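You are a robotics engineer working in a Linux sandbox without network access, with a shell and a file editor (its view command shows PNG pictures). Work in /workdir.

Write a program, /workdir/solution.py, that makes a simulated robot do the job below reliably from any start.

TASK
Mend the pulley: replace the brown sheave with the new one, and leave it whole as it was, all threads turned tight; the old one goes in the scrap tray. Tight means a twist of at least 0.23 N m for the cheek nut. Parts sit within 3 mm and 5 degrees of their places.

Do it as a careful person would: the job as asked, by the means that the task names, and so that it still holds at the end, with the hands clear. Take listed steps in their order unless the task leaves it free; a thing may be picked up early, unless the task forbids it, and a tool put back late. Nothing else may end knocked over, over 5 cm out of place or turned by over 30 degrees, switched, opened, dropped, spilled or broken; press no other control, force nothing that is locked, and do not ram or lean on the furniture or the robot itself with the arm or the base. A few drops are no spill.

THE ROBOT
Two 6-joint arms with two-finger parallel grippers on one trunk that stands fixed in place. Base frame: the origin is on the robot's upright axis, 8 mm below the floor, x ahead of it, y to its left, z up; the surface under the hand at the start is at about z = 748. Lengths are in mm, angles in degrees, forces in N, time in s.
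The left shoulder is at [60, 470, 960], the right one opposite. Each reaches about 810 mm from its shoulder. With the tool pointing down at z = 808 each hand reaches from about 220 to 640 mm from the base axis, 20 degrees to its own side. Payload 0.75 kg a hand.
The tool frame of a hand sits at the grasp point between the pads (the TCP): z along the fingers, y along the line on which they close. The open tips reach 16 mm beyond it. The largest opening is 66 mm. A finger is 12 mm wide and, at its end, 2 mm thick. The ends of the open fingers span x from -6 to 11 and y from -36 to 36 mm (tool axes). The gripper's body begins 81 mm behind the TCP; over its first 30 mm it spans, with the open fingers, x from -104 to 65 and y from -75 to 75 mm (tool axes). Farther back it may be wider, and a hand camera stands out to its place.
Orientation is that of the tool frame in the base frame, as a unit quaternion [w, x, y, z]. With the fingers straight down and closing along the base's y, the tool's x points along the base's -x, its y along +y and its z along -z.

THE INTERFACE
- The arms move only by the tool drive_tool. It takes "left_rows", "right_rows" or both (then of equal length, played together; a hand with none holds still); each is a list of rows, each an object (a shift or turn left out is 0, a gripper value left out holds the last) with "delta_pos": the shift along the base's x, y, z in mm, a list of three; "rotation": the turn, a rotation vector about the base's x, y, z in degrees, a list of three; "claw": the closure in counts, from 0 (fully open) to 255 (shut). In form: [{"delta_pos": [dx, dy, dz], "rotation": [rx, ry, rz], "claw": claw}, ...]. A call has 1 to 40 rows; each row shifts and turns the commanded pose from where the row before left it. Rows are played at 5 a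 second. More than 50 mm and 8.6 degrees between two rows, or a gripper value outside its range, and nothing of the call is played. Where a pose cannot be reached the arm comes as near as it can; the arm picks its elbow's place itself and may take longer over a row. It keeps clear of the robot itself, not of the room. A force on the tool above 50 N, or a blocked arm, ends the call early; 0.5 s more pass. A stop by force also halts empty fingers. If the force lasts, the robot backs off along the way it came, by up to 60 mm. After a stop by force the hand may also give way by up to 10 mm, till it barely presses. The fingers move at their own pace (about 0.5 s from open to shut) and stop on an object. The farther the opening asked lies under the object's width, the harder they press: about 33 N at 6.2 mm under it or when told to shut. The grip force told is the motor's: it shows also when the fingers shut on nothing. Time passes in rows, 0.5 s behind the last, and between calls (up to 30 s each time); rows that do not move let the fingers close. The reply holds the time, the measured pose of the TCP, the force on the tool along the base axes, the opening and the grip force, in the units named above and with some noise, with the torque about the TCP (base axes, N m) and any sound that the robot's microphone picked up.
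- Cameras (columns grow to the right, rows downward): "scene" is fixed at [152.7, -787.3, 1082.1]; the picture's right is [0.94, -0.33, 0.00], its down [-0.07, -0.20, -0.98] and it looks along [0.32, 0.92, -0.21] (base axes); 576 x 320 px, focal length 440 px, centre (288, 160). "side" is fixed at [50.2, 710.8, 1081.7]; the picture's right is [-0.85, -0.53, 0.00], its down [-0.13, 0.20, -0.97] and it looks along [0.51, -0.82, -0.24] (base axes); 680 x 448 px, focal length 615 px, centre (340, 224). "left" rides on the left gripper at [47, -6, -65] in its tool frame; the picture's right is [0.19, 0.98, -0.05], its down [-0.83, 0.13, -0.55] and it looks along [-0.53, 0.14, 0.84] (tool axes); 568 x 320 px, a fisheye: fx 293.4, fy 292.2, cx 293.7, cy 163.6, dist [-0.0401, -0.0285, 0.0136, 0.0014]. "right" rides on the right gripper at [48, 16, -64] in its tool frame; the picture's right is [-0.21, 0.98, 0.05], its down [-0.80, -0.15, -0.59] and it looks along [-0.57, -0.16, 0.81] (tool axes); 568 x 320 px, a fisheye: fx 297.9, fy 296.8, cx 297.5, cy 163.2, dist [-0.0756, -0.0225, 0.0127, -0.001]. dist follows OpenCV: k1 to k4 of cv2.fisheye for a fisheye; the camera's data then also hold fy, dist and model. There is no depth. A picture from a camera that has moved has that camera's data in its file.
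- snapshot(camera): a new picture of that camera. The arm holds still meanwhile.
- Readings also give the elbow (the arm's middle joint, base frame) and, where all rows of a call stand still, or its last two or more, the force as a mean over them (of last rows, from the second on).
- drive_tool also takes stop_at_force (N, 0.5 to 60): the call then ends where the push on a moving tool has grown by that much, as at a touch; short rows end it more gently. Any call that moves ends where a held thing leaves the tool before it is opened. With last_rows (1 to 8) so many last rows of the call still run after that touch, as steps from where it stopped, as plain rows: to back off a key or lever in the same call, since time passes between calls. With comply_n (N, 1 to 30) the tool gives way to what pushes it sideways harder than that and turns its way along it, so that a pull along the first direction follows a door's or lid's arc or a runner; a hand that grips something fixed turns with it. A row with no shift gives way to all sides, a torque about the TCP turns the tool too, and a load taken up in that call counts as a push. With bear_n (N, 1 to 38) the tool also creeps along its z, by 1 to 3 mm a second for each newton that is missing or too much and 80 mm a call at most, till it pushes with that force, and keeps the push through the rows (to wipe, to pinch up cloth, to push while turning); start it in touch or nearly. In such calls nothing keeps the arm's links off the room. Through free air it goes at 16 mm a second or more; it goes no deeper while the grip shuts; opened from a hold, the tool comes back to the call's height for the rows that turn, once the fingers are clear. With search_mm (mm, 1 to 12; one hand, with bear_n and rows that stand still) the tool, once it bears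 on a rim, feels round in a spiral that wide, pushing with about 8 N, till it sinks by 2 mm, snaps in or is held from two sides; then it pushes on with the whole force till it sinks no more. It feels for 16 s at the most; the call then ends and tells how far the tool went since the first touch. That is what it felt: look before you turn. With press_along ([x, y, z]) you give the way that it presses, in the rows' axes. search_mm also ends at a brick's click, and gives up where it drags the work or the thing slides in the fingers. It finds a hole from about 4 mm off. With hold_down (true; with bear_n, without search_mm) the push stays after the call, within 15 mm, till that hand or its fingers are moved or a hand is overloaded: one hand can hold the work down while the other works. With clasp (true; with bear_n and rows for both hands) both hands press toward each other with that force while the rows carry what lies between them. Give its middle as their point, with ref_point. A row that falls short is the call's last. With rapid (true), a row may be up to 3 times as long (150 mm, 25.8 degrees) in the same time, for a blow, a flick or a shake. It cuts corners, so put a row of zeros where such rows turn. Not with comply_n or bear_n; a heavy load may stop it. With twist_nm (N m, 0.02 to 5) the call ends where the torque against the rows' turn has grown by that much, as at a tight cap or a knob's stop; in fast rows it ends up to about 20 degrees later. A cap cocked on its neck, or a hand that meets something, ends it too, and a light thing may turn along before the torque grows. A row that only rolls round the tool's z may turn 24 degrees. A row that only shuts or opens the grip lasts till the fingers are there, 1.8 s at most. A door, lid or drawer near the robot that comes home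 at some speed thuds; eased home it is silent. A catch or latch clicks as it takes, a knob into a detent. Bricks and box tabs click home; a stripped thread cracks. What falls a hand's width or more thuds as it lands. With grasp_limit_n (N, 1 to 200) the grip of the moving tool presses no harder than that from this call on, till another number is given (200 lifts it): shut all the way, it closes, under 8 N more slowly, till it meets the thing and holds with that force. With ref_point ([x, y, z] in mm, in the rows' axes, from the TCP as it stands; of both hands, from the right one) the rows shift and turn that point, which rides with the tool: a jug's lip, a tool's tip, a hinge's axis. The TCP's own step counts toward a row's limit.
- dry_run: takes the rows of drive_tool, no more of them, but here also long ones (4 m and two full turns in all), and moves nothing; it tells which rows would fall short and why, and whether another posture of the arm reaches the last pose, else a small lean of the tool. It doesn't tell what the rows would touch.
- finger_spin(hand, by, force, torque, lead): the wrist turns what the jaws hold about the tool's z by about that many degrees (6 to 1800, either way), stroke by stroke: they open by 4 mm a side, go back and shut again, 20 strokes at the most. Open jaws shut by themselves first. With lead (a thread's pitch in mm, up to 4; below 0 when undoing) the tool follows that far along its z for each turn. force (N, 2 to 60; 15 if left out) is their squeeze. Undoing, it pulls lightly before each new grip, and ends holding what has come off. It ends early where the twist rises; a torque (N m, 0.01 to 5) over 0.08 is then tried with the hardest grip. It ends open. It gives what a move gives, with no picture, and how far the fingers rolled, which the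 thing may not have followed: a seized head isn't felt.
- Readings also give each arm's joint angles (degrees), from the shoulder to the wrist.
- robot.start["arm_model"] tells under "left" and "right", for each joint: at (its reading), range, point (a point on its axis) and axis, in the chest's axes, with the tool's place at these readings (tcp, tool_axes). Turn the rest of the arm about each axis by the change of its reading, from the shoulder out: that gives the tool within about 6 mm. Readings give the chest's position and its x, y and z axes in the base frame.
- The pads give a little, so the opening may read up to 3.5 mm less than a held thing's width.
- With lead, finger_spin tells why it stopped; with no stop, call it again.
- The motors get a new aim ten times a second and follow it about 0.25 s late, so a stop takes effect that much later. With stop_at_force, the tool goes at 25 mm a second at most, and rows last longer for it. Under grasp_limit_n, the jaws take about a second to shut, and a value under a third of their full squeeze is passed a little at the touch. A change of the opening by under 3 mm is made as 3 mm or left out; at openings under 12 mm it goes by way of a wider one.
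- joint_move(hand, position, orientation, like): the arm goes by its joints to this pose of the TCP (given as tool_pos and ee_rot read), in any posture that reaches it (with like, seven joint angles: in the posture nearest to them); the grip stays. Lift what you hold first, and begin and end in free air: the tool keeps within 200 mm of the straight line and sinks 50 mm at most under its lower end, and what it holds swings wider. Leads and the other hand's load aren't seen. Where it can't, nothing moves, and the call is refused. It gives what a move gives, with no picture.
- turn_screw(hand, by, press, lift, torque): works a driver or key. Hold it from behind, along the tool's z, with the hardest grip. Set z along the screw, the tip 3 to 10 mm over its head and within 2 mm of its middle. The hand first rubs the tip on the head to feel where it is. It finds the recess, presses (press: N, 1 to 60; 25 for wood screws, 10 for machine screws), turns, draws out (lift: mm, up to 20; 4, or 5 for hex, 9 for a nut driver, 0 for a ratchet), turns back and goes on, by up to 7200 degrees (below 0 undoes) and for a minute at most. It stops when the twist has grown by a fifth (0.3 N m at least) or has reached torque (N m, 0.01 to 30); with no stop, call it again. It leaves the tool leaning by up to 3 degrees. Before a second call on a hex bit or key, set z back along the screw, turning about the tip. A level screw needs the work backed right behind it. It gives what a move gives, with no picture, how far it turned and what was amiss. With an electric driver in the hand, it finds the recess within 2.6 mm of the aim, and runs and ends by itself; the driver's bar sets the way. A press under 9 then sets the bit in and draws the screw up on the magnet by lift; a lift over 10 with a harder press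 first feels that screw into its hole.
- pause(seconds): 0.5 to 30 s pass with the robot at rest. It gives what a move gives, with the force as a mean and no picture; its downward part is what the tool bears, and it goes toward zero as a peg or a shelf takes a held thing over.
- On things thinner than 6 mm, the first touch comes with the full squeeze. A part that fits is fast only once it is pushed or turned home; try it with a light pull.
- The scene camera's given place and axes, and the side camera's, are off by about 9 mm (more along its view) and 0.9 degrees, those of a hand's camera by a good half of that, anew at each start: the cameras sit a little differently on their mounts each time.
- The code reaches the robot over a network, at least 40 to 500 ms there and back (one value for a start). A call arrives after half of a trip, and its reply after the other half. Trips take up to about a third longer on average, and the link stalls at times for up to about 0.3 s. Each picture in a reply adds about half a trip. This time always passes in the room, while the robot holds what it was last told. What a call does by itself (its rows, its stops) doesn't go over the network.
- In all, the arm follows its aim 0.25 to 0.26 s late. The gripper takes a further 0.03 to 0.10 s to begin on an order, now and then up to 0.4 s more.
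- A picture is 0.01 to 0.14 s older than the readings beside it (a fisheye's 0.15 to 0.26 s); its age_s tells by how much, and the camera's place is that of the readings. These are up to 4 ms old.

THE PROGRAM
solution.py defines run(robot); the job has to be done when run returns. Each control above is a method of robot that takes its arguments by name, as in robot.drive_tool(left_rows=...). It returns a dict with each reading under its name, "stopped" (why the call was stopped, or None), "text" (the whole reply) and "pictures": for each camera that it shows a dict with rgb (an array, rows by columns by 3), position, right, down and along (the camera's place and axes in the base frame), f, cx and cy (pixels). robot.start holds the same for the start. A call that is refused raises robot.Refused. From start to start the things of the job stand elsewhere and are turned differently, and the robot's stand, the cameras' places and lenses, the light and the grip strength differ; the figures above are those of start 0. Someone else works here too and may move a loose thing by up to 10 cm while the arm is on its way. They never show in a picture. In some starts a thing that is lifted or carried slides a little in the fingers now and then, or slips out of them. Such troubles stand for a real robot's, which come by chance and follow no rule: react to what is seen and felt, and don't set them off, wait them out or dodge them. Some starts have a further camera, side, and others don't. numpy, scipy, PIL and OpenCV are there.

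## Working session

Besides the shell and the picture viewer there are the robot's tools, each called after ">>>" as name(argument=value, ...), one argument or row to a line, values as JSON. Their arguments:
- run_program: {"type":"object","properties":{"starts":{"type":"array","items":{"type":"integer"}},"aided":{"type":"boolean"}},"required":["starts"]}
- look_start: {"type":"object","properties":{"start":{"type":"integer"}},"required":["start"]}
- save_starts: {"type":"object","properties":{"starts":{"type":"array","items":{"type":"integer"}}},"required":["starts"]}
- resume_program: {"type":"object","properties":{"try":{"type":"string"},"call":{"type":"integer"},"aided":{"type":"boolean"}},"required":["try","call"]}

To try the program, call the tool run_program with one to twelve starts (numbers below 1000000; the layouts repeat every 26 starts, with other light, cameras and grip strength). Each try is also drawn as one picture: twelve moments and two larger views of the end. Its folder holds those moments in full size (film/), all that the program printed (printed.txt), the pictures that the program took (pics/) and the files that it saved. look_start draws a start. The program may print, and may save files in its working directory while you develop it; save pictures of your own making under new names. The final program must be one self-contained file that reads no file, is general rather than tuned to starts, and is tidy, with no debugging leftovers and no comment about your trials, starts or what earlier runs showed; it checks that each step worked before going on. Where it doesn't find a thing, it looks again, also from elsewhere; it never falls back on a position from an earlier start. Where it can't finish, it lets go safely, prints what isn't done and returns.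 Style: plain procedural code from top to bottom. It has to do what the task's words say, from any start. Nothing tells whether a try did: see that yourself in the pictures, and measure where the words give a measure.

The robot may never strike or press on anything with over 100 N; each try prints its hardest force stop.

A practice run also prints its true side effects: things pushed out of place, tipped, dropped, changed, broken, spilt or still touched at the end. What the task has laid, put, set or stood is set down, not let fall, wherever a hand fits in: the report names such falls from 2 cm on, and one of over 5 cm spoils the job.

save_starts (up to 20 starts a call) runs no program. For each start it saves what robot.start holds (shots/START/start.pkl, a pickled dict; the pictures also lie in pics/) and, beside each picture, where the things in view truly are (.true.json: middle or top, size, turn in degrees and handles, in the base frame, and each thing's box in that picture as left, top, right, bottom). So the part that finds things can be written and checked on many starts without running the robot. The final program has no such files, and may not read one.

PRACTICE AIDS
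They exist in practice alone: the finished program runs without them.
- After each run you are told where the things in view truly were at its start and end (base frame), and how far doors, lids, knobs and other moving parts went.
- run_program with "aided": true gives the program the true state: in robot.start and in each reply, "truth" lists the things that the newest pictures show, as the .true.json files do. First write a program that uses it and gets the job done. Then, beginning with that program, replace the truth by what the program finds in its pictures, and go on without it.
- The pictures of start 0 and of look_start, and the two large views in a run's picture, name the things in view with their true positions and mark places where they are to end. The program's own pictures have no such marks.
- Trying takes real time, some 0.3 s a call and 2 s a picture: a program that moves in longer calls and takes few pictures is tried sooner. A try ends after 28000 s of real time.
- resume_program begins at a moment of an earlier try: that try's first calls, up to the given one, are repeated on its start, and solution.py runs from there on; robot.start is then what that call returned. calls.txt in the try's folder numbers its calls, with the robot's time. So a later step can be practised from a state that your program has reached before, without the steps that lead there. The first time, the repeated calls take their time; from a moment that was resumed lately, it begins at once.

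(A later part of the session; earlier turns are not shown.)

>>> run_program(
  starts=[101,127,104,146,5,129,120,107,111,130,153,125],
  aided=true,
)

```text
start 101: the program ran to its end; ended at 1714 s after 952 calls; force stops 0; side effects: none; picture: runs/022_start101/film.png
truly, at the start (base frame, mm): new sheave middle [344.0, 214.0, 759.0], turned 145.0 degrees; divider disc middle [473.0, 76.0, 793.0], turned -80.0 degrees; black sheave middle [473.0, 76.0, 807.0], turned -80.0 degrees; lifting eye middle [492.0, -32.0, 793.0], turned -80.0 degrees; upper cheek middle [479.0, 44.0, 826.0], turned -80.0 degrees; cheek nut middle [473.0, 76.0, 828.0], turned -57.0 degrees; cheek nut middle [487.0, -3.0, 826.0], turned -80.0 degrees; brown sheave middle [473.0, 76.0, 779.0], turned -80.0 degrees; pulley scrap top [472.0, -245.0, 753.0], turned 103.0 degrees; pulley spanner middle [367.0, -235.0, 762.0], turned -105.0 degrees; pulley parts board middle [435.0, -252.0, 750.0], turned -105.0 degrees; scrap tray middle [472.0, -245.0, 764.0], turned 103.0 degrees; pulley frame middle [479.0, 44.0, 799.0], turned -80.0 degrees; pulley jig middle [482.0, 27.0, 755.0], turned -80.0 degrees; pulley parts board middle [476.0, 310.0, 749.0], turned -91.0 degrees
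truly, at the end (base frame, mm): new sheave middle [476.0, 76.0, 779.0], turned 153.0 degrees; divider disc middle [476.0, 76.0, 793.0], turned -86.0 degrees; black sheave middle [476.0, 76.0, 807.0], turned -93.0 degrees; lifting eye middle [493.0, -32.0, 793.0], turned -82.0 degrees; upper cheek middle [481.0, 44.0, 826.0], turned -80.0 degrees; cheek nut middle [476.0, 76.0, 826.0], turned 99.0 degrees; cheek nut middle [489.0, -3.0, 826.0], turned -111.0 degrees; brown sheave middle [471.0, -246.0, 763.0], turned -59.0 degrees; pulley scrap top [473.0, -247.0, 753.0], turned 103.0 degrees; pulley spanner middle [367.0, -235.0, 762.0], turned -105.0 degrees; pulley parts board middle [435.0, -252.0, 750.0], turned -105.0 degrees; scrap tray middle [473.0, -247.0, 764.0], turned 103.0 degrees; pulley parts board middle [476.0, 310.0, 749.0], turned -91.0 degrees; green work t-shirt middle [494.0, 560.0, 781.0], its own corners (two of the hem, then the upper outer ends) [[362.0, 613.0, 742.0], [496.0, 578.0, 742.0], [404.0, 489.0, 743.0], [431.0, 643.0, 741.0]], the middle of its top edge [633.0, 541.0, 749.0], 13% lying open; pulley frame middle [481.0, 44.0, 799.0], turned -81.0 degrees; pulley jig middle [483.0, 27.0, 755.0], turned -80.0 degrees
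The pulley is mended.

start 127: the program ran to its end; ended at 1879 s after 939 calls; force stops 0; side effects: none; picture: runs/022_start127/film.png
truly, at the start (base frame, mm): new sheave middle [344.0, 214.0, 759.0], turned 145.0 degrees; divider disc middle [473.0, 76.0, 793.0], turned -80.0 degrees; black sheave middle [473.0, 76.0, 807.0], turned -80.0 degrees; lifting eye middle [492.0, -32.0, 793.0], turned -80.0 degrees; upper cheek middle [479.0, 44.0, 826.0], turned -80.0 degrees; cheek nut middle [473.0, 76.0, 828.0], turned -57.0 degrees; cheek nut middle [487.0, -3.0, 826.0], turned -80.0 degrees; brown sheave middle [473.0, 76.0, 779.0], turned -80.0 degrees; pulley scrap top [472.0, -245.0, 753.0], turned 103.0 degrees; pulley spanner middle [367.0, -235.0, 762.0], turned -105.0 degrees; pulley frame middle [479.0, 44.0, 799.0], turned -80.0 degrees; pulley jig middle [482.0, 27.0, 755.0], turned -80.0 degrees; pulley parts board middle [435.0, -252.0, 750.0], turned -105.0 degrees; scrap tray middle [472.0, -245.0, 764.0], turned 103.0 degrees; pulley parts board middle [476.0, 310.0, 749.0], turned -91.0 degrees
truly, at the end (base frame, mm): new sheave middle [475.0, 77.0, 779.0], turned 147.0 degrees; divider disc middle [475.0, 77.0, 793.0], turned -67.0 degrees; black sheave middle [475.0, 77.0, 807.0], turned -73.0 degrees; lifting eye middle [492.0, -31.0, 793.0], turned -81.0 degrees; upper cheek middle [480.0, 45.0, 826.0], turned -81.0 degrees; cheek nut middle [475.0, 77.0, 826.0], turned 85.0 degrees; cheek nut middle [487.0, -2.0, 826.0], turned 129.0 degrees; brown sheave middle [470.0, -244.0, 763.0], turned -118.0 degrees; pulley scrap top [472.0, -245.0, 753.0], turned 102.0 degrees; pulley spanner middle [367.0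, -235.0, 762.0], turned -105.0 degrees; pulley parts board middle [435.0, -252.0, 750.0], turned -105.0 degrees; scrap tray middle [472.0, -245.0, 764.0], turned 102.0 degrees; pulley parts board middle [476.0, 310.0, 749.0], turned -91.0 degrees; green work t-shirt middle [495.0, 560.0, 781.0], its own corners (two of the hem, then the upper outer ends) [[362.0, 613.0, 742.0], [496.0, 578.0, 742.0], [404.0, 489.0, 743.0], [431.0, 643.0, 741.0]], the middle of its top edge [633.0, 541.0, 749.0], 13% lying open; pulley frame middle [480.0, 45.0, 799.0], turned -81.0 degrees; pulley jig middle [482.0, 27.0, 755.0], turned -80.0 degrees
The pulley is mended.

start 104: the program ran to its end; ended at 1779 s after 949 calls; force stops 0; side effects: none; picture: runs/022_start104/film.png
truly, at the start (base frame, mm): new sheave middle [366.0, 234.0, 767.0], turned 169.0 degrees; divider disc middle [479.0, 71.0, 801.0], turned -90.0 degrees; black sheave middle [479.0, 71.0, 815.0], turned -90.0 degrees; lifting eye middle [479.0, -38.0, 801.0], turned -90.0 degrees; upper cheek middle [479.0, 39.0, 833.0], turned -90.0 degrees; cheek nut middle [479.0, 71.0, 834.0], turned -90.0 degrees; cheek nut middle [479.0, -9.0, 834.0], turned -90.0 degrees; brown sheave middle [479.0, 71.0, 787.0], turned -90.0 degrees; pulley scrap top [552.0, -237.0, 761.0], turned -89.0 degrees; pulley frame middle [479.0, 39.0, 807.0], turned -90.0 degrees; pulley parts board middle [480.0, 322.0, 756.0], turned -88.0 degrees; pulley jig middle [479.0, 22.0, 762.0], turned -90.0 degrees; pulley spanner middle [441.0, -246.0, 769.0], turned -81.0 degrees; pulley parts board middle [510.0, -236.0, 757.0], turned -81.0 degrees; scrap tray middle [552.0, -237.0, 772.0], turned -89.0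 degrees; green work t-shirt middle [450.0, 568.0, 789.0], its own corners (two of the hem, then the upper outer ends) [[313.0, 604.0, 749.0], [450.0, 586.0, 749.0], [369.0, 487.0, 750.0], [377.0, 642.0, 749.0]], the middle of its top edge [590.0, 567.0, 757.0], 13% lying open
truly, at the end (base frame, mm): new sheave middle [481.0, 72.0, 787.0], turned 116.0 degrees; divider disc middle [481.0, 72.0, 801.0], turned -83.0 degrees; black sheave middle [481.0, 71.0, 815.0], turned -91.0 degrees; lifting eye middle [478.0, -38.0, 801.0], turned -93.0 degrees; upper cheek middle [480.0, 39.0, 833.0], turned -92.0 degrees; cheek nut middle [481.0, 71.0, 834.0], turned 100.0 degrees; cheek nut middle [479.0, -9.0, 834.0], turned -54.0 degrees; brown sheave middle [552.0, -237.0, 771.0], turned -146.0 degrees; pulley scrap top [552.0, -238.0, 761.0], turned -89.0 degrees; pulley spanner middle [441.0, -246.0, 769.0], turned -81.0 degrees; pulley parts board middle [480.0, 322.0, 756.0], turned -88.0 degrees; pulley parts board middle [510.0, -236.0, 757.0], turned -81.0 degrees; green work t-shirt middle [450.0, 568.0, 789.0], its own corners (two of the hem, then the upper outer ends) [[313.0, 604.0, 749.0], [450.0, 586.0, 749.0], [369.0, 487.0, 750.0], [377.0, 642.0, 749.0]], the middle of its top edge [590.0, 567.0, 757.0], 13% lying open; scrap tray middle [552.0, -238.0, 772.0], turned -89.0 degrees; pulley frame middle [480.0, 39.0, 807.0], turned -91.0 degrees; pulley jig middle [480.0, 22.0, 762.0], turned -90.0 degrees
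The pulley is mended.

start 146: the program ran to its end; ended at 1481 s after 861 calls; force stops 0; side effects: none; picture: runs/022_start146/film.png
truly, at the start (base frame, mm): new sheave middle [336.0, 300.0, 754.0], turned 110.0 degrees; divider disc middle [482.0, 96.0, 788.0], turned -86.0 degrees; black sheave middle [482.0, 96.0, 802.0], turned -86.0 degrees; lifting eye middle [490.0, -13.0, 788.0], turned -86.0 degrees; upper cheek middle [484.0, 64.0, 820.0], turned -86.0 degrees; cheek nut middle [482.0, 96.0, 822.0], turned -94.0 degrees; cheek nut middle [488.0, 16.0, 821.0], turned -86.0 degrees; brown sheave middle [482.0, 96.0, 774.0], turned -86.0 degrees; pulley scrap top [529.0, -229.0, 748.0], turned -68.0 degrees; pulley spanner middle [424.0, -224.0, 757.0], turned -81.0 degrees; pulley frame middle [484.0, 64.0, 794.0], turned -86.0 degrees; pulley jig middle [486.0, 47.0, 749.0], turned -86.0 degrees; pulley parts board middle [494.0, -213.0, 744.0], turned -81.0 degrees; scrap tray middle [529.0, -229.0, 759.0], turned -68.0 degrees; pulley parts board middle [433.0, 341.0, 743.0], turned -90.0 degrees; leaflet middle [720.0, 176.0, 868.0], turned -87.0 degrees
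truly, at the end (base frame, mm): new sheave middle [484.0, 96.0, 774.0], turned 86.0 degrees; divider disc middle [484.0, 96.0, 788.0], turned -89.0 degrees; black sheave middle [484.0, 96.0, 802.0], turned -94.0 degrees; lifting eye middle [489.0, -14.0, 788.0], turned -88.0 degrees; upper cheek middle [485.0, 63.0, 820.0], turned -87.0 degrees; cheek nut middle [484.0, 95.0, 821.0], turned 26.0 degrees; cheek nut middle [488.0, 16.0, 821.0], turned 76.0 degrees; brown sheave middle [529.0, -229.0, 758.0], turned -108.0 degrees; pulley scrap top [529.0, -229.0, 748.0], turned -68.0 degrees; pulley spanner middle [424.0, -224.0, 757.0], turned -81.0 degrees; pulley parts board middle [433.0, 341.0, 743.0], turned -90.0 degrees; pulley parts board middle [494.0, -213.0, 744.0], turned -81.0 degrees; scrap tray middle [529.0, -229.0, 759.0], turned -68.0 degrees; green work t-shirt middle [435.0, 601.0, 776.0], its own corners (two of the hem, then the upper outer ends) [[296.0, 632.0, 737.0], [434.0, 619.0, 736.0], [356.0, 517.0, 738.0], [359.0, 673.0, 736.0]], the middle of its top edge [575.0, 604.0, 744.0], 13% lying open; pulley frame middle [485.0, 63.0, 794.0], turned -87.0 degrees; pulley jig middle [486.0, 46.0, 749.0], turned -86.0 degrees
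The pulley is mended.

start 5: the program ran to its end; ended at 1366 s after 862 calls; force stops 0; side effects: none; picture: runs/022_start5/film.png
truly, at the start (base frame, mm): new sheave middle [455.0, 226.0, 752.0], turned 171.0 degrees; divider disc middle [491.0, 104.0, 786.0], turned -89.0 degrees; black sheave middle [491.0, 104.0, 800.0], turned -89.0 degrees; lifting eye middle [492.0, -6.0, 786.0], turned -89.0 degrees; upper cheek middle [491.0, 71.0, 818.0], turned -89.0 degrees; cheek nut middle [491.0, 104.0, 819.0], turned -89.0 degrees; cheek nut middle [492.0, 24.0, 819.0], turned -89.0 degrees; brown sheave middle [491.0, 104.0, 772.0], turned -89.0 degrees; pulley scrap top [482.0, -192.0, 746.0], turned 76.0 degrees; pulley spanner middle [380.0, -194.0, 754.0], turned -96.0 degrees; scrap tray middle [482.0, -192.0, 757.0], turned 76.0 degrees; pulley parts board middle [450.0, -201.0, 742.0], turned -96.0 degrees; pulley frame middle [491.0, 71.0, 792.0], turned -89.0 degrees; pulley parts board middle [487.0, 324.0, 741.0], turned -100.0 degrees; pulley jig middle [492.0, 54.0, 747.0], turned -89.0 degrees
truly, at the end (base frame, mm): new sheave middle [493.0, 104.0, 772.0], turned 164.0 degrees; divider disc middle [493.0, 104.0, 786.0], turned -91.0 degrees; black sheave middle [493.0, 104.0, 800.0], turned -92.0 degrees; lifting eye middle [493.0, -5.0, 786.0], turned -91.0 degrees; upper cheek middle [493.0, 72.0, 818.0], turned -90.0 degrees; cheek nut middle [492.0, 104.0, 819.0], turned -95.0 degrees; cheek nut middle [493.0, 24.0, 819.0], turned 160.0 degrees; brown sheave middle [482.0, -188.0, 756.0], turned -54.0 degrees; pulley scrap top [482.0, -186.0, 746.0], turned 76.0 degrees; pulley spanner middle [380.0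, -194.0, 754.0], turned -96.0 degrees; pulley parts board middle [450.0, -201.0, 742.0], turned -96.0 degrees; scrap tray middle [482.0, -186.0, 757.0], turned 76.0 degrees; pulley parts board middle [487.0, 324.0, 741.0], turned -100.0 degrees; green work t-shirt middle [517.0, 603.0, 774.0], its own corners (two of the hem, then the upper outer ends) [[384.0, 655.0, 734.0], [518.0, 621.0, 734.0], [427.0, 531.0, 735.0], [452.0, 685.0, 734.0]], the middle of its top edge [656.0, 586.0, 742.0], 13% lying open; pulley frame middle [493.0, 72.0, 792.0], turned -90.0 degrees
The pulley is mended.

start 129: the program ran to its end; ended at 1432 s after 840 calls; force stops 0; side effects: none; picture: runs/022_start129/film.png
truly, at the start (base frame, mm): new sheave middle [323.0, 265.0, 750.0], turned 78.0 degrees; divider disc middle [477.0, 63.0, 784.0], turned -101.0 degrees; black sheave middle [477.0, 63.0, 798.0], turned -101.0 degrees; lifting eye middle [456.0, -44.0, 784.0], turned -101.0 degrees; upper cheek middle [471.0, 31.0, 816.0], turned -101.0 degrees; cheek nut middle [477.0, 63.0, 817.0], turned -101.0 degrees; cheek nut middle [462.0, -15.0, 817.0], turned 24.0 degrees; brown sheave middle [477.0, 63.0, 770.0], turned -101.0 degrees; pulley scrap top [531.0, -276.0, 744.0], turned -29.0 degrees; pulley frame middle [471.0, 31.0, 790.0], turned -101.0 degrees; pulley jig middle [468.0, 15.0, 745.0], turned -101.0 degrees; pulley parts board middle [398.0, 280.0, 739.0], turned -90.0 degrees; pulley spanner middle [405.0, -282.0, 753.0], turned -89.0 degrees; pulley parts board middle [475.0, -281.0, 740.0], turned -90.0 degrees; scrap tray middle [531.0, -276.0, 755.0], turned -29.0 degrees
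truly, at the end (base frame, mm): new sheave middle [479.0, 64.0, 770.0], turned 79.0 degrees; divider disc middle [480.0, 64.0, 784.0], turned -99.0 degrees; black sheave middle [480.0, 64.0, 798.0], turned -100.0 degrees; lifting eye middle [456.0, -43.0, 784.0], turned -101.0 degrees; upper cheek middle [473.0, 32.0, 816.0], turned -103.0 degrees; cheek nut middle [479.0, 64.0, 817.0], turned 36.0 degrees; cheek nut middle [462.0, -14.0, 817.0], turned -177.0 degrees; brown sheave middle [531.0, -275.0, 754.0], turned -151.0 degrees; pulley scrap top [531.0, -276.0, 744.0], turned -29.0 degrees; pulley spanner middle [405.0, -282.0, 753.0], turned -89.0 degrees; pulley parts board middle [398.0, 280.0, 739.0], turned -90.0 degrees; green work t-shirt middle [401.0, 535.0, 772.0], its own corners (two of the hem, then the upper outer ends) [[262.0, 567.0, 733.0], [400.0, 553.0, 732.0], [322.0, 451.0, 734.0], [325.0, 607.0, 732.0]], the middle of its top edge [541.0, 538.0, 740.0], 13% lying open; pulley parts board middle [476.0, -281.0, 740.0], turned -90.0 degrees; scrap tray middle [531.0, -276.0, 755.0], turned -29.0 degrees; pulley frame middle [472.0, 32.0, 790.0], turned -103.0 degrees; pulley jig middle [469.0, 15.0, 745.0], turned -101.0 degrees
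The pulley is mended.

start 120: the program ran to its end; ended at 1408 s after 863 calls; force stops 0; side effects: none; picture: runs/022_start120/film.png
truly, at the start (base frame, mm): new sheave middle [336.0, 300.0, 754.0], turned 110.0 degrees; divider disc middle [482.0, 96.0, 788.0], turned -86.0 degrees; black sheave middle [482.0, 96.0, 802.0], turned -86.0 degrees; lifting eye middle [490.0, -13.0, 788.0], turned -86.0 degrees; upper cheek middle [484.0, 64.0, 820.0], turned -86.0 degrees; cheek nut middle [482.0, 96.0, 822.0], turned -94.0 degrees; cheek nut middle [488.0, 17.0, 821.0], turned -86.0 degrees; brown sheave middle [482.0, 96.0, 774.0], turned -86.0 degrees; pulley scrap top [529.0, -229.0, 748.0], turned -68.0 degrees; pulley parts board middle [433.0, 342.0, 743.0], turned -90.0 degrees; pulley frame middle [484.0, 64.0, 794.0], turned -86.0 degrees; pulley spanner middle [424.0, -224.0, 757.0], turned -81.0 degrees; pulley jig middle [486.0, 47.0, 749.0], turned -86.0 degrees; pulley parts board middle [494.0, -213.0, 744.0], turned -81.0 degrees; scrap tray middle [529.0, -229.0, 759.0], turned -68.0 degrees
truly, at the end (base frame, mm): new sheave middle [484.0, 97.0, 774.0], turned 89.0 degrees; divider disc middle [484.0, 97.0, 788.0], turned -83.0 degrees; black sheave middle [483.0, 97.0, 802.0], turned -80.0 degrees; lifting eye middle [489.0, -12.0, 788.0], turned -88.0 degrees; upper cheek middle [485.0, 64.0, 820.0], turned -87.0 degrees; cheek nut middle [483.0, 97.0, 821.0], turned 34.0 degrees; cheek nut middle [488.0, 17.0, 821.0], turned 150.0 degrees; brown sheave middle [526.0, -226.0, 758.0], turned -124.0 degrees; pulley scrap top [527.0, -225.0, 748.0], turned -68.0 degrees; pulley spanner middle [425.0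, -224.0, 757.0], turned -81.0 degrees; pulley parts board middle [433.0, 342.0, 743.0], turned -90.0 degrees; pulley parts board middle [494.0, -213.0, 744.0], turned -81.0 degrees; scrap tray middle [527.0, -225.0, 759.0], turned -68.0 degrees; green work t-shirt middle [435.0, 601.0, 776.0], its own corners (two of the hem, then the upper outer ends) [[296.0, 632.0, 737.0], [434.0, 619.0, 736.0], [356.0, 517.0, 738.0], [359.0, 673.0, 736.0]], the middle of its top edge [575.0, 604.0, 744.0], 13% lying open; pulley frame middle [485.0, 65.0, 794.0], turned -87.0 degrees; pulley jig middle [486.0, 47.0, 749.0], turned -86.0 degrees
The pulley is mended.

start 107: the program ran to its end; ended at 1444 s after 827 calls; force stops 0; side effects: none; picture: runs/022_start107/film.png
truly, at the start (base frame, mm): new sheave middle [323.0, 260.0, 758.0], turned 53.0 degrees; divider disc middle [449.0, 86.0, 792.0], turned -83.0 degrees; black sheave middle [449.0, 86.0, 806.0], turned -83.0 degrees; lifting eye middle [462.0, -23.0, 792.0], turned -83.0 degrees; upper cheek middle [453.0, 53.0, 824.0], turned -83.0 degrees; cheek nut middle [449.0, 86.0, 825.0], turned -83.0 degrees; cheek nut middle [458.0, 6.0, 827.0], turned -19.0 degrees; brown sheave middle [449.0, 86.0, 778.0], turned -83.0 degrees; pulley scrap top [515.0, -200.0, 752.0], turned -44.0 degrees; pulley spanner middle [398.0, -247.0, 761.0], turned -76.0 degrees; pulley parts board middle [466.0, -230.0, 748.0], turned -76.0 degrees; pulley frame middle [453.0, 53.0, 798.0], turned -83.0 degrees; scrap tray middle [515.0, -200.0, 763.0], turned -44.0 degrees; pulley jig middle [455.0, 36.0, 753.0], turned -83.0 degrees; pulley parts board middle [416.0, 282.0, 747.0], turned -83.0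 degrees
truly, at the end (base frame, mm): new sheave middle [450.0, 86.0, 778.0], turned 54.0 degrees; divider disc middle [450.0, 86.0, 792.0], turned -95.0 degrees; black sheave middle [450.0, 86.0, 806.0], turned -85.0 degrees; lifting eye middle [461.0, -23.0, 792.0], turned -86.0 degrees; upper cheek middle [453.0, 54.0, 824.0], turned -83.0 degrees; cheek nut middle [450.0, 86.0, 825.0], turned 91.0 degrees; cheek nut middle [459.0, 7.0, 825.0], turned -26.0 degrees; brown sheave middle [513.0, -198.0, 762.0], turned -148.0 degrees; pulley scrap top [515.0, -200.0, 752.0], turned -44.0 degrees; pulley spanner middle [398.0, -247.0, 761.0], turned -76.0 degrees; pulley parts board middle [416.0, 282.0, 747.0], turned -83.0 degrees; pulley parts board middle [466.0, -230.0, 748.0], turned -76.0 degrees; green work t-shirt middle [363.0, 581.0, 780.0], its own corners (two of the hem, then the upper outer ends) [[223.0, 608.0, 741.0], [362.0, 599.0, 740.0], [287.0, 495.0, 742.0], [285.0, 651.0, 740.0]], the middle of its top edge [503.0, 589.0, 748.0], 13% lying open; scrap tray middle [515.0, -200.0, 763.0], turned -44.0 degrees; pulley frame middle [454.0, 54.0, 798.0], turned -83.0 degrees; pulley jig middle [455.0, 36.0, 753.0], turned -83.0 degrees
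The pulley is mended.

start 111: the program ran to its end; ended at 920 s after 583 calls; force stops 0; side effects: none; picture: runs/022_start111/film.png
truly, at the start (base frame, mm): new sheave middle [471.0, 88.0, 754.0], turned -29.0 degrees; divider disc middle [508.0, -55.0, 788.0], turned -92.0 degrees; black sheave middle [508.0, -55.0, 802.0], turned -92.0 degrees; lifting eye middle [504.0, -165.0, 788.0], turned -92.0 degrees; upper cheek middle [507.0, -88.0, 820.0], turned -92.0 degrees; cheek nut middle [508.0, -55.0, 823.0], turned -101.0 degrees; cheek nut middle [505.0, -135.0, 823.0], turned -150.0 degrees; brown sheave middle [508.0, -55.0, 774.0], turned -92.0 degrees; pulley scrap top [558.0, -364.0, 748.0], turned -97.0 degrees; pulley spanner middle [424.0, -369.0, 756.0], turned -93.0 degrees; pulley frame middle [507.0, -88.0, 794.0], turned -92.0 degrees; pulley jig middle [506.0, -105.0, 749.0], turned -92.0 degrees; pulley parts board middle [494.0, -373.0, 744.0], turned -93.0 degrees; scrap tray middle [558.0, -364.0, 759.0], turned -97.0 degrees; pulley parts board middle [477.0, 180.0, 743.0], turned -95.0 degrees
truly, at the end (base frame, mm): new sheave middle [373.0, 105.0, 754.0], turned -109.0 degrees; divider disc middle [345.0, -57.0, 739.0], turned -78.0 degrees; black sheave middle [379.0, 12.0, 745.0], turned -77.0 degrees; lifting eye middle [501.0, -164.0, 787.0], turned -96.0 degrees; upper cheek middle [353.0, -164.0, 742.0], turned -123.0 degrees; cheek nut middle [403.0, -75.0, 739.0], turned -162.0 degrees; cheek nut middle [485.0, -290.0, 748.0], turned -143.0 degrees; brown sheave middle [558.0, -365.0, 758.0], turned -121.0 degrees; pulley scrap top [559.0, -364.0, 748.0], turned -97.0 degrees; pulley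 spanner middle [424.0, -369.0, 756.0], turned -93.0 degrees; pulley parts board middle [477.0, 180.0, 743.0], turned -95.0 degrees; pulley parts board middle [494.0, -373.0, 744.0], turned -93.0 degrees; scrap tray middle [559.0, -364.0, 759.0], turned -97.0 degrees; green work t-shirt middle [505.0, 450.0, 776.0], its own corners (two of the hem, then the upper outer ends) [[371.0, 500.0, 736.0], [506.0, 468.0, 736.0], [416.0, 378.0, 737.0], [439.0, 532.0, 736.0]], the middle of its top edge [644.0, 435.0, 744.0], 13% lying open; pulley frame middle [506.0, -87.0, 794.0], turned -92.0 degrees; pulley jig middle [506.0, -105.0, 749.0], turned -92.0 degrees
Not finished: the new sheave could not be brought to the pulley.

start 130: the program ran to its end; ended at 1129 s after 677 calls; force stops 0; side effects: none; picture: runs/022_start130/film.png
truly, at the start (base frame, mm): new sheave middle [366.0, 234.0, 767.0], turned 169.0 degrees; divider disc middle [479.0, 71.0, 801.0], turned -90.0 degrees; black sheave middle [479.0, 71.0, 815.0], turned -90.0 degrees; lifting eye middle [479.0, -38.0, 801.0], turned -90.0 degrees; upper cheek middle [479.0, 39.0, 833.0], turned -90.0 degrees; cheek nut middle [479.0, 71.0, 834.0], turned -90.0 degrees; cheek nut middle [479.0, -9.0, 834.0], turned -90.0 degrees; brown sheave middle [479.0, 71.0, 787.0], turned -90.0 degrees; pulley scrap top [551.0, -238.0, 761.0], turned -89.0 degrees; pulley spanner middle [441.0, -246.0, 769.0], turned -81.0 degrees; pulley frame middle [479.0, 39.0, 807.0], turned -90.0 degrees; pulley jig middle [479.0, 22.0, 762.0], turned -90.0 degrees; pulley parts board middle [510.0, -236.0, 757.0], turned -81.0 degrees; scrap tray middle [551.0, -238.0, 772.0], turned -89.0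 degrees; pulley parts board middle [480.0, 322.0, 756.0], turned -88.0 degrees
truly, at the end (base frame, mm): new sheave middle [480.0, 71.0, 787.0], turned 167.0 degrees; divider disc middle [432.0, 38.0, 777.0], turned -103.0 degrees; black sheave middle [366.0, 142.0, 758.0], turned -94.0 degrees; lifting eye middle [479.0, -39.0, 801.0], turned -91.0 degrees; upper cheek middle [449.0, 343.0, 764.0], turned -89.0 degrees; cheek nut middle [324.0, 96.0, 752.0], turned 100.0 degrees; cheek nut middle [481.0, -153.0, 761.0], turned -110.0 degrees; brown sheave middle [551.0, -236.0, 771.0], turned -113.0 degrees; pulley scrap top [551.0, -238.0, 761.0], turned -88.0 degrees; pulley spanner middle [441.0, -246.0, 769.0], turned -81.0 degrees; pulley parts board middle [480.0, 322.0, 756.0], turned -88.0 degrees; pulley parts board middle [510.0, -236.0, 757.0], turned -81.0 degrees; green work t-shirt middle [451.0, 568.0, 789.0], its own corners (two of the hem, then the upper outer ends) [[313.0, 604.0, 749.0], [450.0, 586.0, 749.0], [369.0, 486.0, 750.0], [377.0, 642.0, 749.0]], the middle of its top edge [591.0, 567.0, 757.0], 13% lying open; scrap tray middle [551.0, -238.0, 772.0], turned -88.0 degrees; pulley frame middle [480.0, 38.0, 807.0], turned -90.0 degrees; pulley jig middle [479.0, 22.0, 762.0], turned -90.0 degrees
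Not finished: the divider could not be brought to the pulley.

start 153: the program ran to its end; ended at 1022 s after 609 calls; force stops 0; side effects: none; picture: runs/022_start153/film.png
truly, at the start (base frame, mm): new sheave middle [344.0, 214.0, 759.0], turned 145.0 degrees; divider disc middle [473.0, 76.0, 793.0], turned -80.0 degrees; black sheave middle [473.0, 76.0, 807.0], turned -80.0 degrees; lifting eye middle [492.0, -32.0, 793.0], turned -80.0 degrees; upper cheek middle [479.0, 44.0, 826.0], turned -80.0 degrees; cheek nut middle [473.0, 76.0, 828.0], turned -57.0 degrees; cheek nut middle [487.0, -3.0, 826.0], turned -80.0 degrees; brown sheave middle [473.0, 76.0, 779.0], turned -80.0 degrees; pulley scrap top [472.0, -245.0, 753.0], turned 103.0 degrees; pulley spanner middle [367.0, -235.0, 762.0], turned -105.0 degrees; pulley parts board middle [435.0, -252.0, 750.0], turned -105.0 degrees; scrap tray middle [472.0, -245.0, 764.0], turned 103.0 degrees; pulley frame middle [479.0, 44.0, 799.0], turned -80.0 degrees; pulley jig middle [482.0, 27.0, 755.0], turned -80.0 degrees; pulley parts board middle [476.0, 310.0, 749.0], turned -91.0 degrees
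truly, at the end (base frame, mm): new sheave middle [344.0, 214.0, 759.0], turned 145.0 degrees; divider disc middle [474.0, 75.0, 793.0], turned -80.0 degrees; black sheave middle [470.0, -243.0, 763.0], turned -162.0 degrees; lifting eye middle [492.0, -32.0, 793.0], turned -81.0 degrees; upper cheek middle [452.0, 290.0, 757.0], turned -80.0 degrees; cheek nut middle [389.0, 375.0, 753.0], turned 130.0 degrees; cheek nut middle [363.0, 7.0, 744.0], turned -90.0 degrees; brown sheave middle [474.0, 76.0, 779.0], turned -81.0 degrees; pulley scrap top [472.0, -245.0, 753.0], turned 103.0 degrees; pulley spanner middle [367.0, -235.0, 762.0], turned -105.0 degrees; pulley parts board middle [435.0, -252.0, 750.0], turned -105.0 degrees; scrap tray middle [472.0, -245.0, 764.0], turned 103.0 degrees; pulley parts board middle [476.0, 310.0, 749.0], turned -91.0 degrees; green work t-shirt middle [494.0, 560.0, 781.0], its own corners (two of the hem, then the upper outer ends) [[362.0, 613.0, 742.0], [496.0, 578.0, 742.0], [404.0, 489.0, 743.0], [431.0, 643.0, 741.0]], the middle of its top edge [633.0, 541.0, 749.0], 13% lying open; pulley frame middle [480.0, 43.0, 799.0], turned -80.0 degrees; pulley jig middle [482.0, 27.0, 755.0], turned -80.0 degrees
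Not finished: the new sheave could not be brought to the pulley.

start 125: the program ran to its end; ended at 1319 s after 676 calls; force stops 0; side effects: none; picture: runs/022_start125/film.png
truly, at the start (base frame, mm): new sheave middle [451.0, 430.0, 765.0], turned 44.0 degrees; divider disc middle [460.0, 183.0, 799.0], turned -69.0 degrees; black sheave middle [460.0, 183.0, 813.0], turned -69.0 degrees; lifting eye middle [500.0, 81.0, 799.0], turned -69.0 degrees; upper cheek middle [472.0, 153.0, 832.0], turned -69.0 degrees; cheek nut middle [460.0, 183.0, 833.0], turned -113.0 degrees; cheek nut middle [489.0, 109.0, 832.0], turned -69.0 degrees; brown sheave middle [460.0, 183.0, 785.0], turned -69.0 degrees; pulley scrap top [522.0, -163.0, 759.0], turned 106.0 degrees; pulley spanner middle [429.0, -146.0, 768.0], turned -93.0 degrees; pulley frame middle [472.0, 153.0, 805.0], turned -69.0 degrees; pulley parts board middle [499.0, -149.0, 756.0], turned -93.0 degrees; pulley jig middle [478.0, 137.0, 761.0], turned -69.0 degrees; scrap tray middle [522.0, -163.0, 770.0], turned 106.0 degrees; pulley parts board middle [477.0, 414.0, 755.0], turned -91.0 degrees
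truly, at the end (base frame, mm): new sheave middle [461.0, 184.0, 785.0], turned 5.0 degrees; divider disc middle [461.0, 184.0, 799.0], turned -81.0 degrees; black sheave middle [461.0, 184.0, 813.0], turned -68.0 degrees; lifting eye middle [499.0, 81.0, 799.0], turned -70.0 degrees; upper cheek middle [473.0, 154.0, 832.0], turned -70.0 degrees; cheek nut middle [461.0, 184.0, 832.0], turned 161.0 degrees; cheek nut middle [489.0, 109.0, 832.0], turned 101.0 degrees; brown sheave middle [519.0, -160.0, 769.0], turned -128.0 degrees; pulley scrap top [521.0, -160.0, 759.0], turned 106.0 degrees; pulley spanner middle [429.0, -146.0, 768.0], turned -93.0 degrees; pulley parts board middle [477.0, 415.0, 755.0], turned -91.0 degrees; pulley parts board middle [499.0, -149.0, 756.0], turned -93.0 degrees; scrap tray middle [521.0, -160.0, 770.0], turned 106.0 degrees; green work t-shirt middle [429.0, 668.0, 787.0], its own corners (two of the hem, then the upper outer ends) [[290.0, 703.0, 748.0], [428.0, 686.0, 747.0], [348.0, 586.0, 749.0], [354.0, 742.0, 747.0]], the middle of its top edge [568.0, 669.0, 755.0], 13% lying open; pulley frame middle [472.0, 154.0, 805.0], turned -70.0 degrees; pulley jig middle [479.0, 137.0, 761.0], turned -69.0 degrees
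The pulley is mended.
```

```bash
cd /workdir; grep -h "\] brown" runs/022_*/out.txt runs/021_*/out.txt runs/016_*/out.txt | awk '{printf "%s ", $3} NR%2==0 {printf "| "}'; echo; grep -n "brown" runs/022_start153/out.txt | head; sed -n '/on lower/,$p' runs/022_start111/out.txt | cut -c1-170 | head -70
```

```text
0.03 0.5 | 0.04 0.55 | 0.02 0.58 | 0.0 0.48 | 0.22 0.74 | 0.11 0.61 | -0.16 0.36 | 0.15 0.6 | 0.08 0.56 | 0.04 0.5 | 0.0 0.0 | 0.15 0.58 | 1.15 0.54 | 0.04 0.54 | 0.06 0.53 | 0.11 0.61 | -0.1 0.39 | -0.15 0.33 | 0.15 0.6 | 0.07 0.64 | -0.03 0.38 | 0.15 0.57 | 0.02 0.46 | 0.04 0.49 | -0.13 0.41 | 0.08 0.61 | -0.02 0.58 | 0.06 0.57 | -0.08 0.41 | 0.22 0.69 | 0.06 0.5 | -0.06 0.49 | -0.09 0.53 | -0.15 0.57 | 
146:[317] brown 0.0
166:[368] brown 0.0
[311] ===== on lower sheave 572.1
[311] truth pulley frame (((506.0 -87.0 794.0) -92.0 0))
[311] truth lifting eye (((501.0 -164.0 787.0) -96.0 1))
[311] spot new sheave [367.16 106.28 743.24] 67.95 0.0
[314] part new sheave left 25 0.85 1.0 [0.5 0. 1.1] [ 0. -0.] 0.91 1.23
[317] part new sheave left 10 0.9 1.0 [-1.6 0.9 -0. ] [-0. 0.] 0.92 1.43
[327] take new sheave left [-0.4 -0.4 -0.8] 54.0 lean 0.0 roll 4.0
[330] hold new sheave 0.94 0.79 [ 0.71 0.09 -0.05] [ 0.01 -1.04 0. ] 54.0
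[337] sink [ 0.9 -0.7 8.2] 3.0
[337] put new sheave bench 8.16 8.16 0.29 605.9
[340] part new sheave left 15 0.91 1.0 [ 0.1 -0.1 0.7] [-0. -0.] 0.91 1.7
[340] spot new sheave [367.16 106.28 743.24] 67.95 0.0
[342] part new sheave left 25 0.85 1.0 [-0.3 -0.2 -0. ] [-0. -0.] 0.87 2.04
[345] part new sheave left 10 0.81 1.0 [-0.3 0.3 -0.1] [-0. 0.] 0.86 1.2
[349] take new sheave left [ 0.3 -0.2 -0.1] 54.8 lean 0.0 roll 6.2
[352] hold new sheave 0.91 0.8 [ 0.31 0.13 -0.76] [ 0.18 -1.18 0. ] 54.8
[358] sink [ 1.8 -1.2 8.4] 3.0
[358] put new sheave bench 8.33 8.33 0.44 632.9
[361] part new sheave left 15 0.82 1.0 [ 0.2 -0. 0.6] [-0. -0.] 0.86 1.69
[361] spot new sheave [367.16 106.28 743.24] 67.95 0.0
[363] part new sheave left 25 0.84 1.0 [-0.2 -0.1 -0. ] [-0. -0.] 0.89 2.15
[366] part new sheave left 10 0.82 1.0 [-0.4 0.5 -0.1] [-0. 0.] 0.89 1.26
[374] take new sheave left [ 0. -0.3 -0.6] 54.4 lean 0.0 roll -7.0
[377] hold new sheave 0.9 0.79 [ 0.44 0.12 -0.44] [ 0.16 -1.48 0. ] 54.4
[383] sink [ 0.6 -0.9 8.3] 3.0
[383] put new sheave bench 8.25 8.25 0.34 663.1
[386] part new sheave left 15 0.85 1.0 [ 0. -0. 0.6] [-0. -0.] 0.87 2.22
[386] spot new sheave [367.16 106.28 743.24] 67.95 0.0
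[388] part new sheave left 25 0.87 1.0 [-0.4 0.2 -0. ] [-0. -0.] 0.86 1.94
[391] part new sheave left 10 0.84 1.0 [-0.1 -0.2 -0.1] [-0. 0.] 0.87 1.05
[395] take new sheave left [ 0.2 0.5 -0.3] 54.8 lean 0.0 roll 6.4
[398] hold new sheave 0.9 0.79 [ 0.09 0.09 -0.42] [ 0.14 -1.25 0. ] 54.8
[405] sink [ 1.3 -1.4 8.1] 3.0
[405] put new sheave bench 8.07 8.07 0.57 691.5
[408] part new sheave left 15 0.9 1.0 [0.2 0. 0.8] [-0. -0.] 0.94 2.48
[408] spot new sheave [367.16 106.28 743.24] 67.95 0.0
[410] part new sheave left 25 0.86 1.0 [-0.1 0.1 0. ] [-0. -0.] 0.9 1.28
[413] part new sheave left 10 0.86 1.0 [-0.5 0.2 -0.1] [-0. 0.] 0.87 1.32
[417] take new sheave left [ 0.1 -0.5 -0.7] 54.4 lean 0.0 roll 6.9
[420] hold new sheave 0.91 0.8 [ 0.34 0.16 -0.44] [ 0.07 -1.2 0. ] 54.4
[426] sink [ 0.7 -1.2 8.6] 3.0
[426] put new sheave bench 8.57 8.57 0.37 719.4
[429] part new sheave left 15 0.8 1.0 [0.1 0.6 0.3] [-0. -0.] 0.85 2.25
[429] spot new sheave [367.16 106.28 743.24] 67.95 0.0
[431] part new sheave left 25 0.9 1.0 [-0. -0.1 0. ] [-0. -0.] 0.9 1.53
[434] part new sheave left 10 0.81 1.0 [-0.6 0.3 -0.1] [-0. 0.] 0.86 1.25
[438] take new sheave left [-0.3 0.1 -0. ] 54.8 lean 0.0 roll -7.1
[441] hold new sheave 0.91 0.8 [-0.33 0.11 -0.94] [ 0.24 -1.2 0. ] 54.4
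[446] sink [ 0.9 -0.7 8.2] 3.0
[446] put new sheave bench 8.18 8.18 0.26 744.5
[449] part new sheave left 15 0.84 1.0 [-0.1 0.6 0.7] [-0. 0.] 0.86 1.94
[449] spot new sheave [367.16 106.28 743.24] 67.95 0.0
[451] part new sheave left 25 0.86 1.0 [-0.4 0.4 -0. ] [-0. -0.] 0.89 1.96
[454] part new sheave left 10 0.86 1.0 [-0.2 -0.3 -0.1] [-0. 0.] 0.85 1.2
[459] take new sheave left [-0. 0.3 1.1] 54.4 lean 0.0 roll 6.1
[462] hold new sheave 0.9 0.79 [ 0.46 0.18 -0.21] [-0.16 -1.15 -0. ] 54.4
[468] sink [ 0.8 -1.2 8. ] 3.0
[468] put new sheave bench 8.0 8.0 0.38 772.6
[471] part new sheave left 15 0.78 1.0 [0.1 0.2 0.9] [-0. -0.] 0.84 1.6
[471] spot new sheave [367.16 106.28 743.24] 67.95 0.0
[473] part new sheave left 25 0.85 1.0 [-0.2 0.3 -0. ] [-0. -0.] 0.9 2.01
[476] part new sheave left 10 0.86 1.0 [-0.3 -0.4 -0.1] [-0. 0.] 0.89 1.01
[481] take new sheave left [ 0.1 0.2 -0.2] 54.4 lean 0.0 roll 5.4
[484] hold new sheave 0.95 0.8 [ 0.69 0.13 -0.5 ] [ 0.17 -1.15 0. ] 54.4
[490] sink [ 1.6 -1.6 8. ] 3.0
[490] put new sheave bench 7.96 7.96 0.63 800.1
[493] part new sheave left 15 0.86 1.0 [ 0.2 -0.2 1. ] [-0. 0.] 0.91 2.54
[493] spot new sheave [367.16 106.28 743.24] 67.95 0.0
[495] part new sheave left 25 0.86 1.0 [-0.3 -0. -0. ] [-0. -0.] 0.91 2.14
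[498] part new sheave left 10 0.84 1.0 [-0.5 0. -0.1] [-0. 0.] 0.86 1.05
```

```bash
cd /workdir && sed -n '/on divider/,$p' runs/022_start130/out.txt | cut -c1-170 | head -70
```

```text
[524] ===== on divider 909.0
[524] truth pulley frame (((480.0 38.0 807.0) -90.0 0))
[524] truth lifting eye (((479.0 -39.0 801.0) -91.0 1))
[526] pulley left 0.83 0.55 [ 0.21 -0.44 -0.03] 0.4
[528] part divider left 25 0.81 1.0 [ 1. -2. 0.1] [-0. 0.] 0.86 0.76
[531] part divider left 10 0.84 1.0 [ 0.3 0.8 -0.2] [-0. 0.] 0.88 1.08
[536] take divider left [-0.1 -0.1 -0.9] 54.5 lean 9.0 roll 0.8
[538] !! drive_tool {'stopped': 'stopped in row 5 (left hand): the held thing left the tool; the commanded pose is now the measured one'}
[542] pulley left 0.85 0.49 [ 0. 0.08 -0.16] -0.34
[542] seated divider 0.84 0.74 [-0.5 -0.1 -5.8]
[544] pulley left 0.77 0.56 [0.1 0.83 0.02] -0.11
[544] seated divider 0.78 0.77 [ 0.2 -0.5 -7.8]
[546] pulley left 0.82 0.56 [-0.39 -1.28 -0.07] -0.05
[546] seated divider 0.84 0.78 [ 0. 0.5 -6.4]
[548] hunt divider 0.42 [377.81 31.22 780.57]
[550] part divider left 12 0.56 1.0 [-6.5 -4.7 -0.7] [ 0.02 -0.15] 0.56 -13.28
[552] part divider left 12 0.61 1.0 [ 2.7 -5.4 -1.3] [-0.15 -0.04] 0.61 -12.67
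[554] hunt divider 0.83 [375.58 17.06 756.61]
[556] part divider left 12 0.86 1.0 [-0. -0.6 0.7] [ 0. -0.] 0.86 2.28
[558] part divider left 6 0.88 1.0 [0.6 0.1 0.2] [-0. 0.] 0.91 1.67
[560] pulley left 0.86 0.57 [ 0.26 0.45 -0.12] 0.29
[562] part divider left 25 0.86 1.0 [-0.9 0.4 -0. ] [0. 0.] 0.88 1.64
[565] part divider left 10 0.82 1.0 [ 0.4 -0.3 -0.1] [-0. 0.] 0.91 1.02
[572] take divider left [ 0.1 -0.5 0.5] 54.7 lean 6.0 roll -0.8
[574] !! drive_tool {'stopped': 'stopped in row 5 (left hand): the held thing left the tool; the commanded pose is now the measured one'}
[578] pulley left 0.76 0.5 [-0.33 -0.02 -0.15] 0.29
[578] seated divider 0.81 0.76 [ 0.3 0. -6.6]
[580] pulley left 0.66 0.59 [-0.42 -1.87 -0.08] -0.09
[580] seated divider 0.76 0.69 [ 0.6 1.2 -5.8]
[582] pulley left 0.75 0.59 [-0.51 2.14 -0.13] -0.77
[582] seated divider 0.85 0.78 [ 0.3 0.6 -6.9]
[584] hunt divider 0.63 [480.81 76.58 811.46]
[586] part divider left 12 0.63 0.81 [ 0.9 -2.8 -1.8] [0.07 0. ] 0.63 -3.04
[588] part divider left 6 0.69 0.8 [-2.7 -6.4 -3.2] [ 0. -0.] 0.6 -1.69
[590] pulley left 0.75 0.5 [ 1.97 -0.49 0.1 ] 0.71
[592] part divider left 25 0.84 0.8 [ 2.4 2.9 -1.5] [ 0.02 -0.03] 0.84 1.67
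[595] part divider left 10 0.55 0.8 [-1.8 -1.2 -3.7] [-0.05 0.02] 0.55 5.38
[597] pulley left 0.73 0.52 [-0.76 0.72 -0.09] -0.3
[599] part divider left 25 0.75 0.78 [-0. 1.4 1.5] [ 0. -0.] 0.82 2.9
[602] part divider left 10 0.7 0.77 [ 0.8 -3.3 -6.2] [-0.01 -0.01] 0.7 6.32
[604] pulley left 0.75 0.51 [-0.19 -0.16 -0.01] 0.18
[606] part divider left 25 0.77 0.78 [ 0.5 -1.9 -2.3] [ 0.02 -0.03] 0.77 2.43
[608] part divider left 25 0.68 0.77 [-2.5 -4.5 0. ] [0. 0.] 0.8 2.15
[611] part divider left 10 0.78 0.77 [ 1.5 -0.2 -3.9] [ 0.01 -0.01] 0.78 4.01
[613] pulley left 0.75 0.53 [ 0.22 -0.33 -0.02] -0.22
[615] part divider left 25 0.66 0.8 [ 2.6 3.9 -0.1] [ 0. -0.] 0.77 1.91
[618] part divider left 10 0.74 0.78 [-0.1 -1.4 -3.9] [-0. -0.] 0.74 4.07
[620] pulley left 0.73 0.51 [-0.51 0.92 -0.24] 0.4
[622] part divider left 25 0.79 0.8 [ 0. -0.8 -1.5] [ 0.01 -0.02] 0.79 1.74
[624] part divider left 25 0.88 0.76 [-1.7 -3.9 -0. ] [0. 0.] 0.9 2.11
[627] part divider left 10 0.52 0.78 [ 1.1 1.2 -5.7] [-0.06 0.04] 0.52 5.93
[629] pulley left 0.75 0.51 [ 0.35 -0.73 0. ] -0.06
[631] part divider left 25 0.85 0.76 [ 1.7 2.6 -1.5] [ 0.02 -0.05] 0.85 1.73
[633] part divider left 25 0.79 0.78 [ 0.5 0.1 -1.6] [ 0.02 -0. ] 0.79 1.85
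[635] part divider left 25 0.74 0.78 [-0.3 1.7 -1. ] [-0.01 -0.05] 0.74 1.22
[638] part divider left 10 0.73 0.77 [ 1.3 -0.2 -3.3] [0. 0.01] 0.73 4.55
[640] pulley left 0.82 0.52 [-0.69 -0.04 0.16] 0.06
[642] part divider left 25 0.81 0.8 [ 2.5 0.8 -1.5] [ 0.02 -0. ] 0.81 2.77
[644] part divider left 25 0.75 0.76 [-0.4 -1.8 1.1] [ 0. -0.] 0.88 2.78
[647] part divider left 10 0.77 0.77 [ 2.6 -0.1 -5.3] [ 0.01 -0.02] 0.77 5.45
[649] pulley left 0.8 0.53 [ 0.99 0.02 -0.07] -0.78
[651] part divider left 25 0.75 0.78 [ 3.1 2.5 -2.6] [ 0.05 -0.01] 0.75 2.67
[653] part divider left 25 0.7 0.78 [ 0. 0.3 -0.1] [0. 0.] 0.85 1.69
[656] part divider left 10 0.74 0.78 [ 1.3 -0.5 -3.7] [ 0.01 -0.01] 0.74 3.92
[658] pulley left 0.76 0.52 [-0.53 0.03 -0.09] 0.34
[660] part divider left 25 0.82 0.77 [ 2.4 2.5 -1.5] [ 0. -0.03] 0.82 1.76
[662] part divider left 25 0.84 0.78 [ 1.1 -0. -1.6] [-0. 0.03] 0.84 1.78
[664] part divider left 25 0.69 0.78 [0.9 2.2 0.1] [ 0. -0.] 0.81 1.8
[667] part divider left 10 0.49 0.78 [-1.3 1.5 -1.8] [0.06 0.07] 0.49 1.95
[669] pulley left 0.79 0.51 [ 0.16 -0.41 -0.04] 0.02
```

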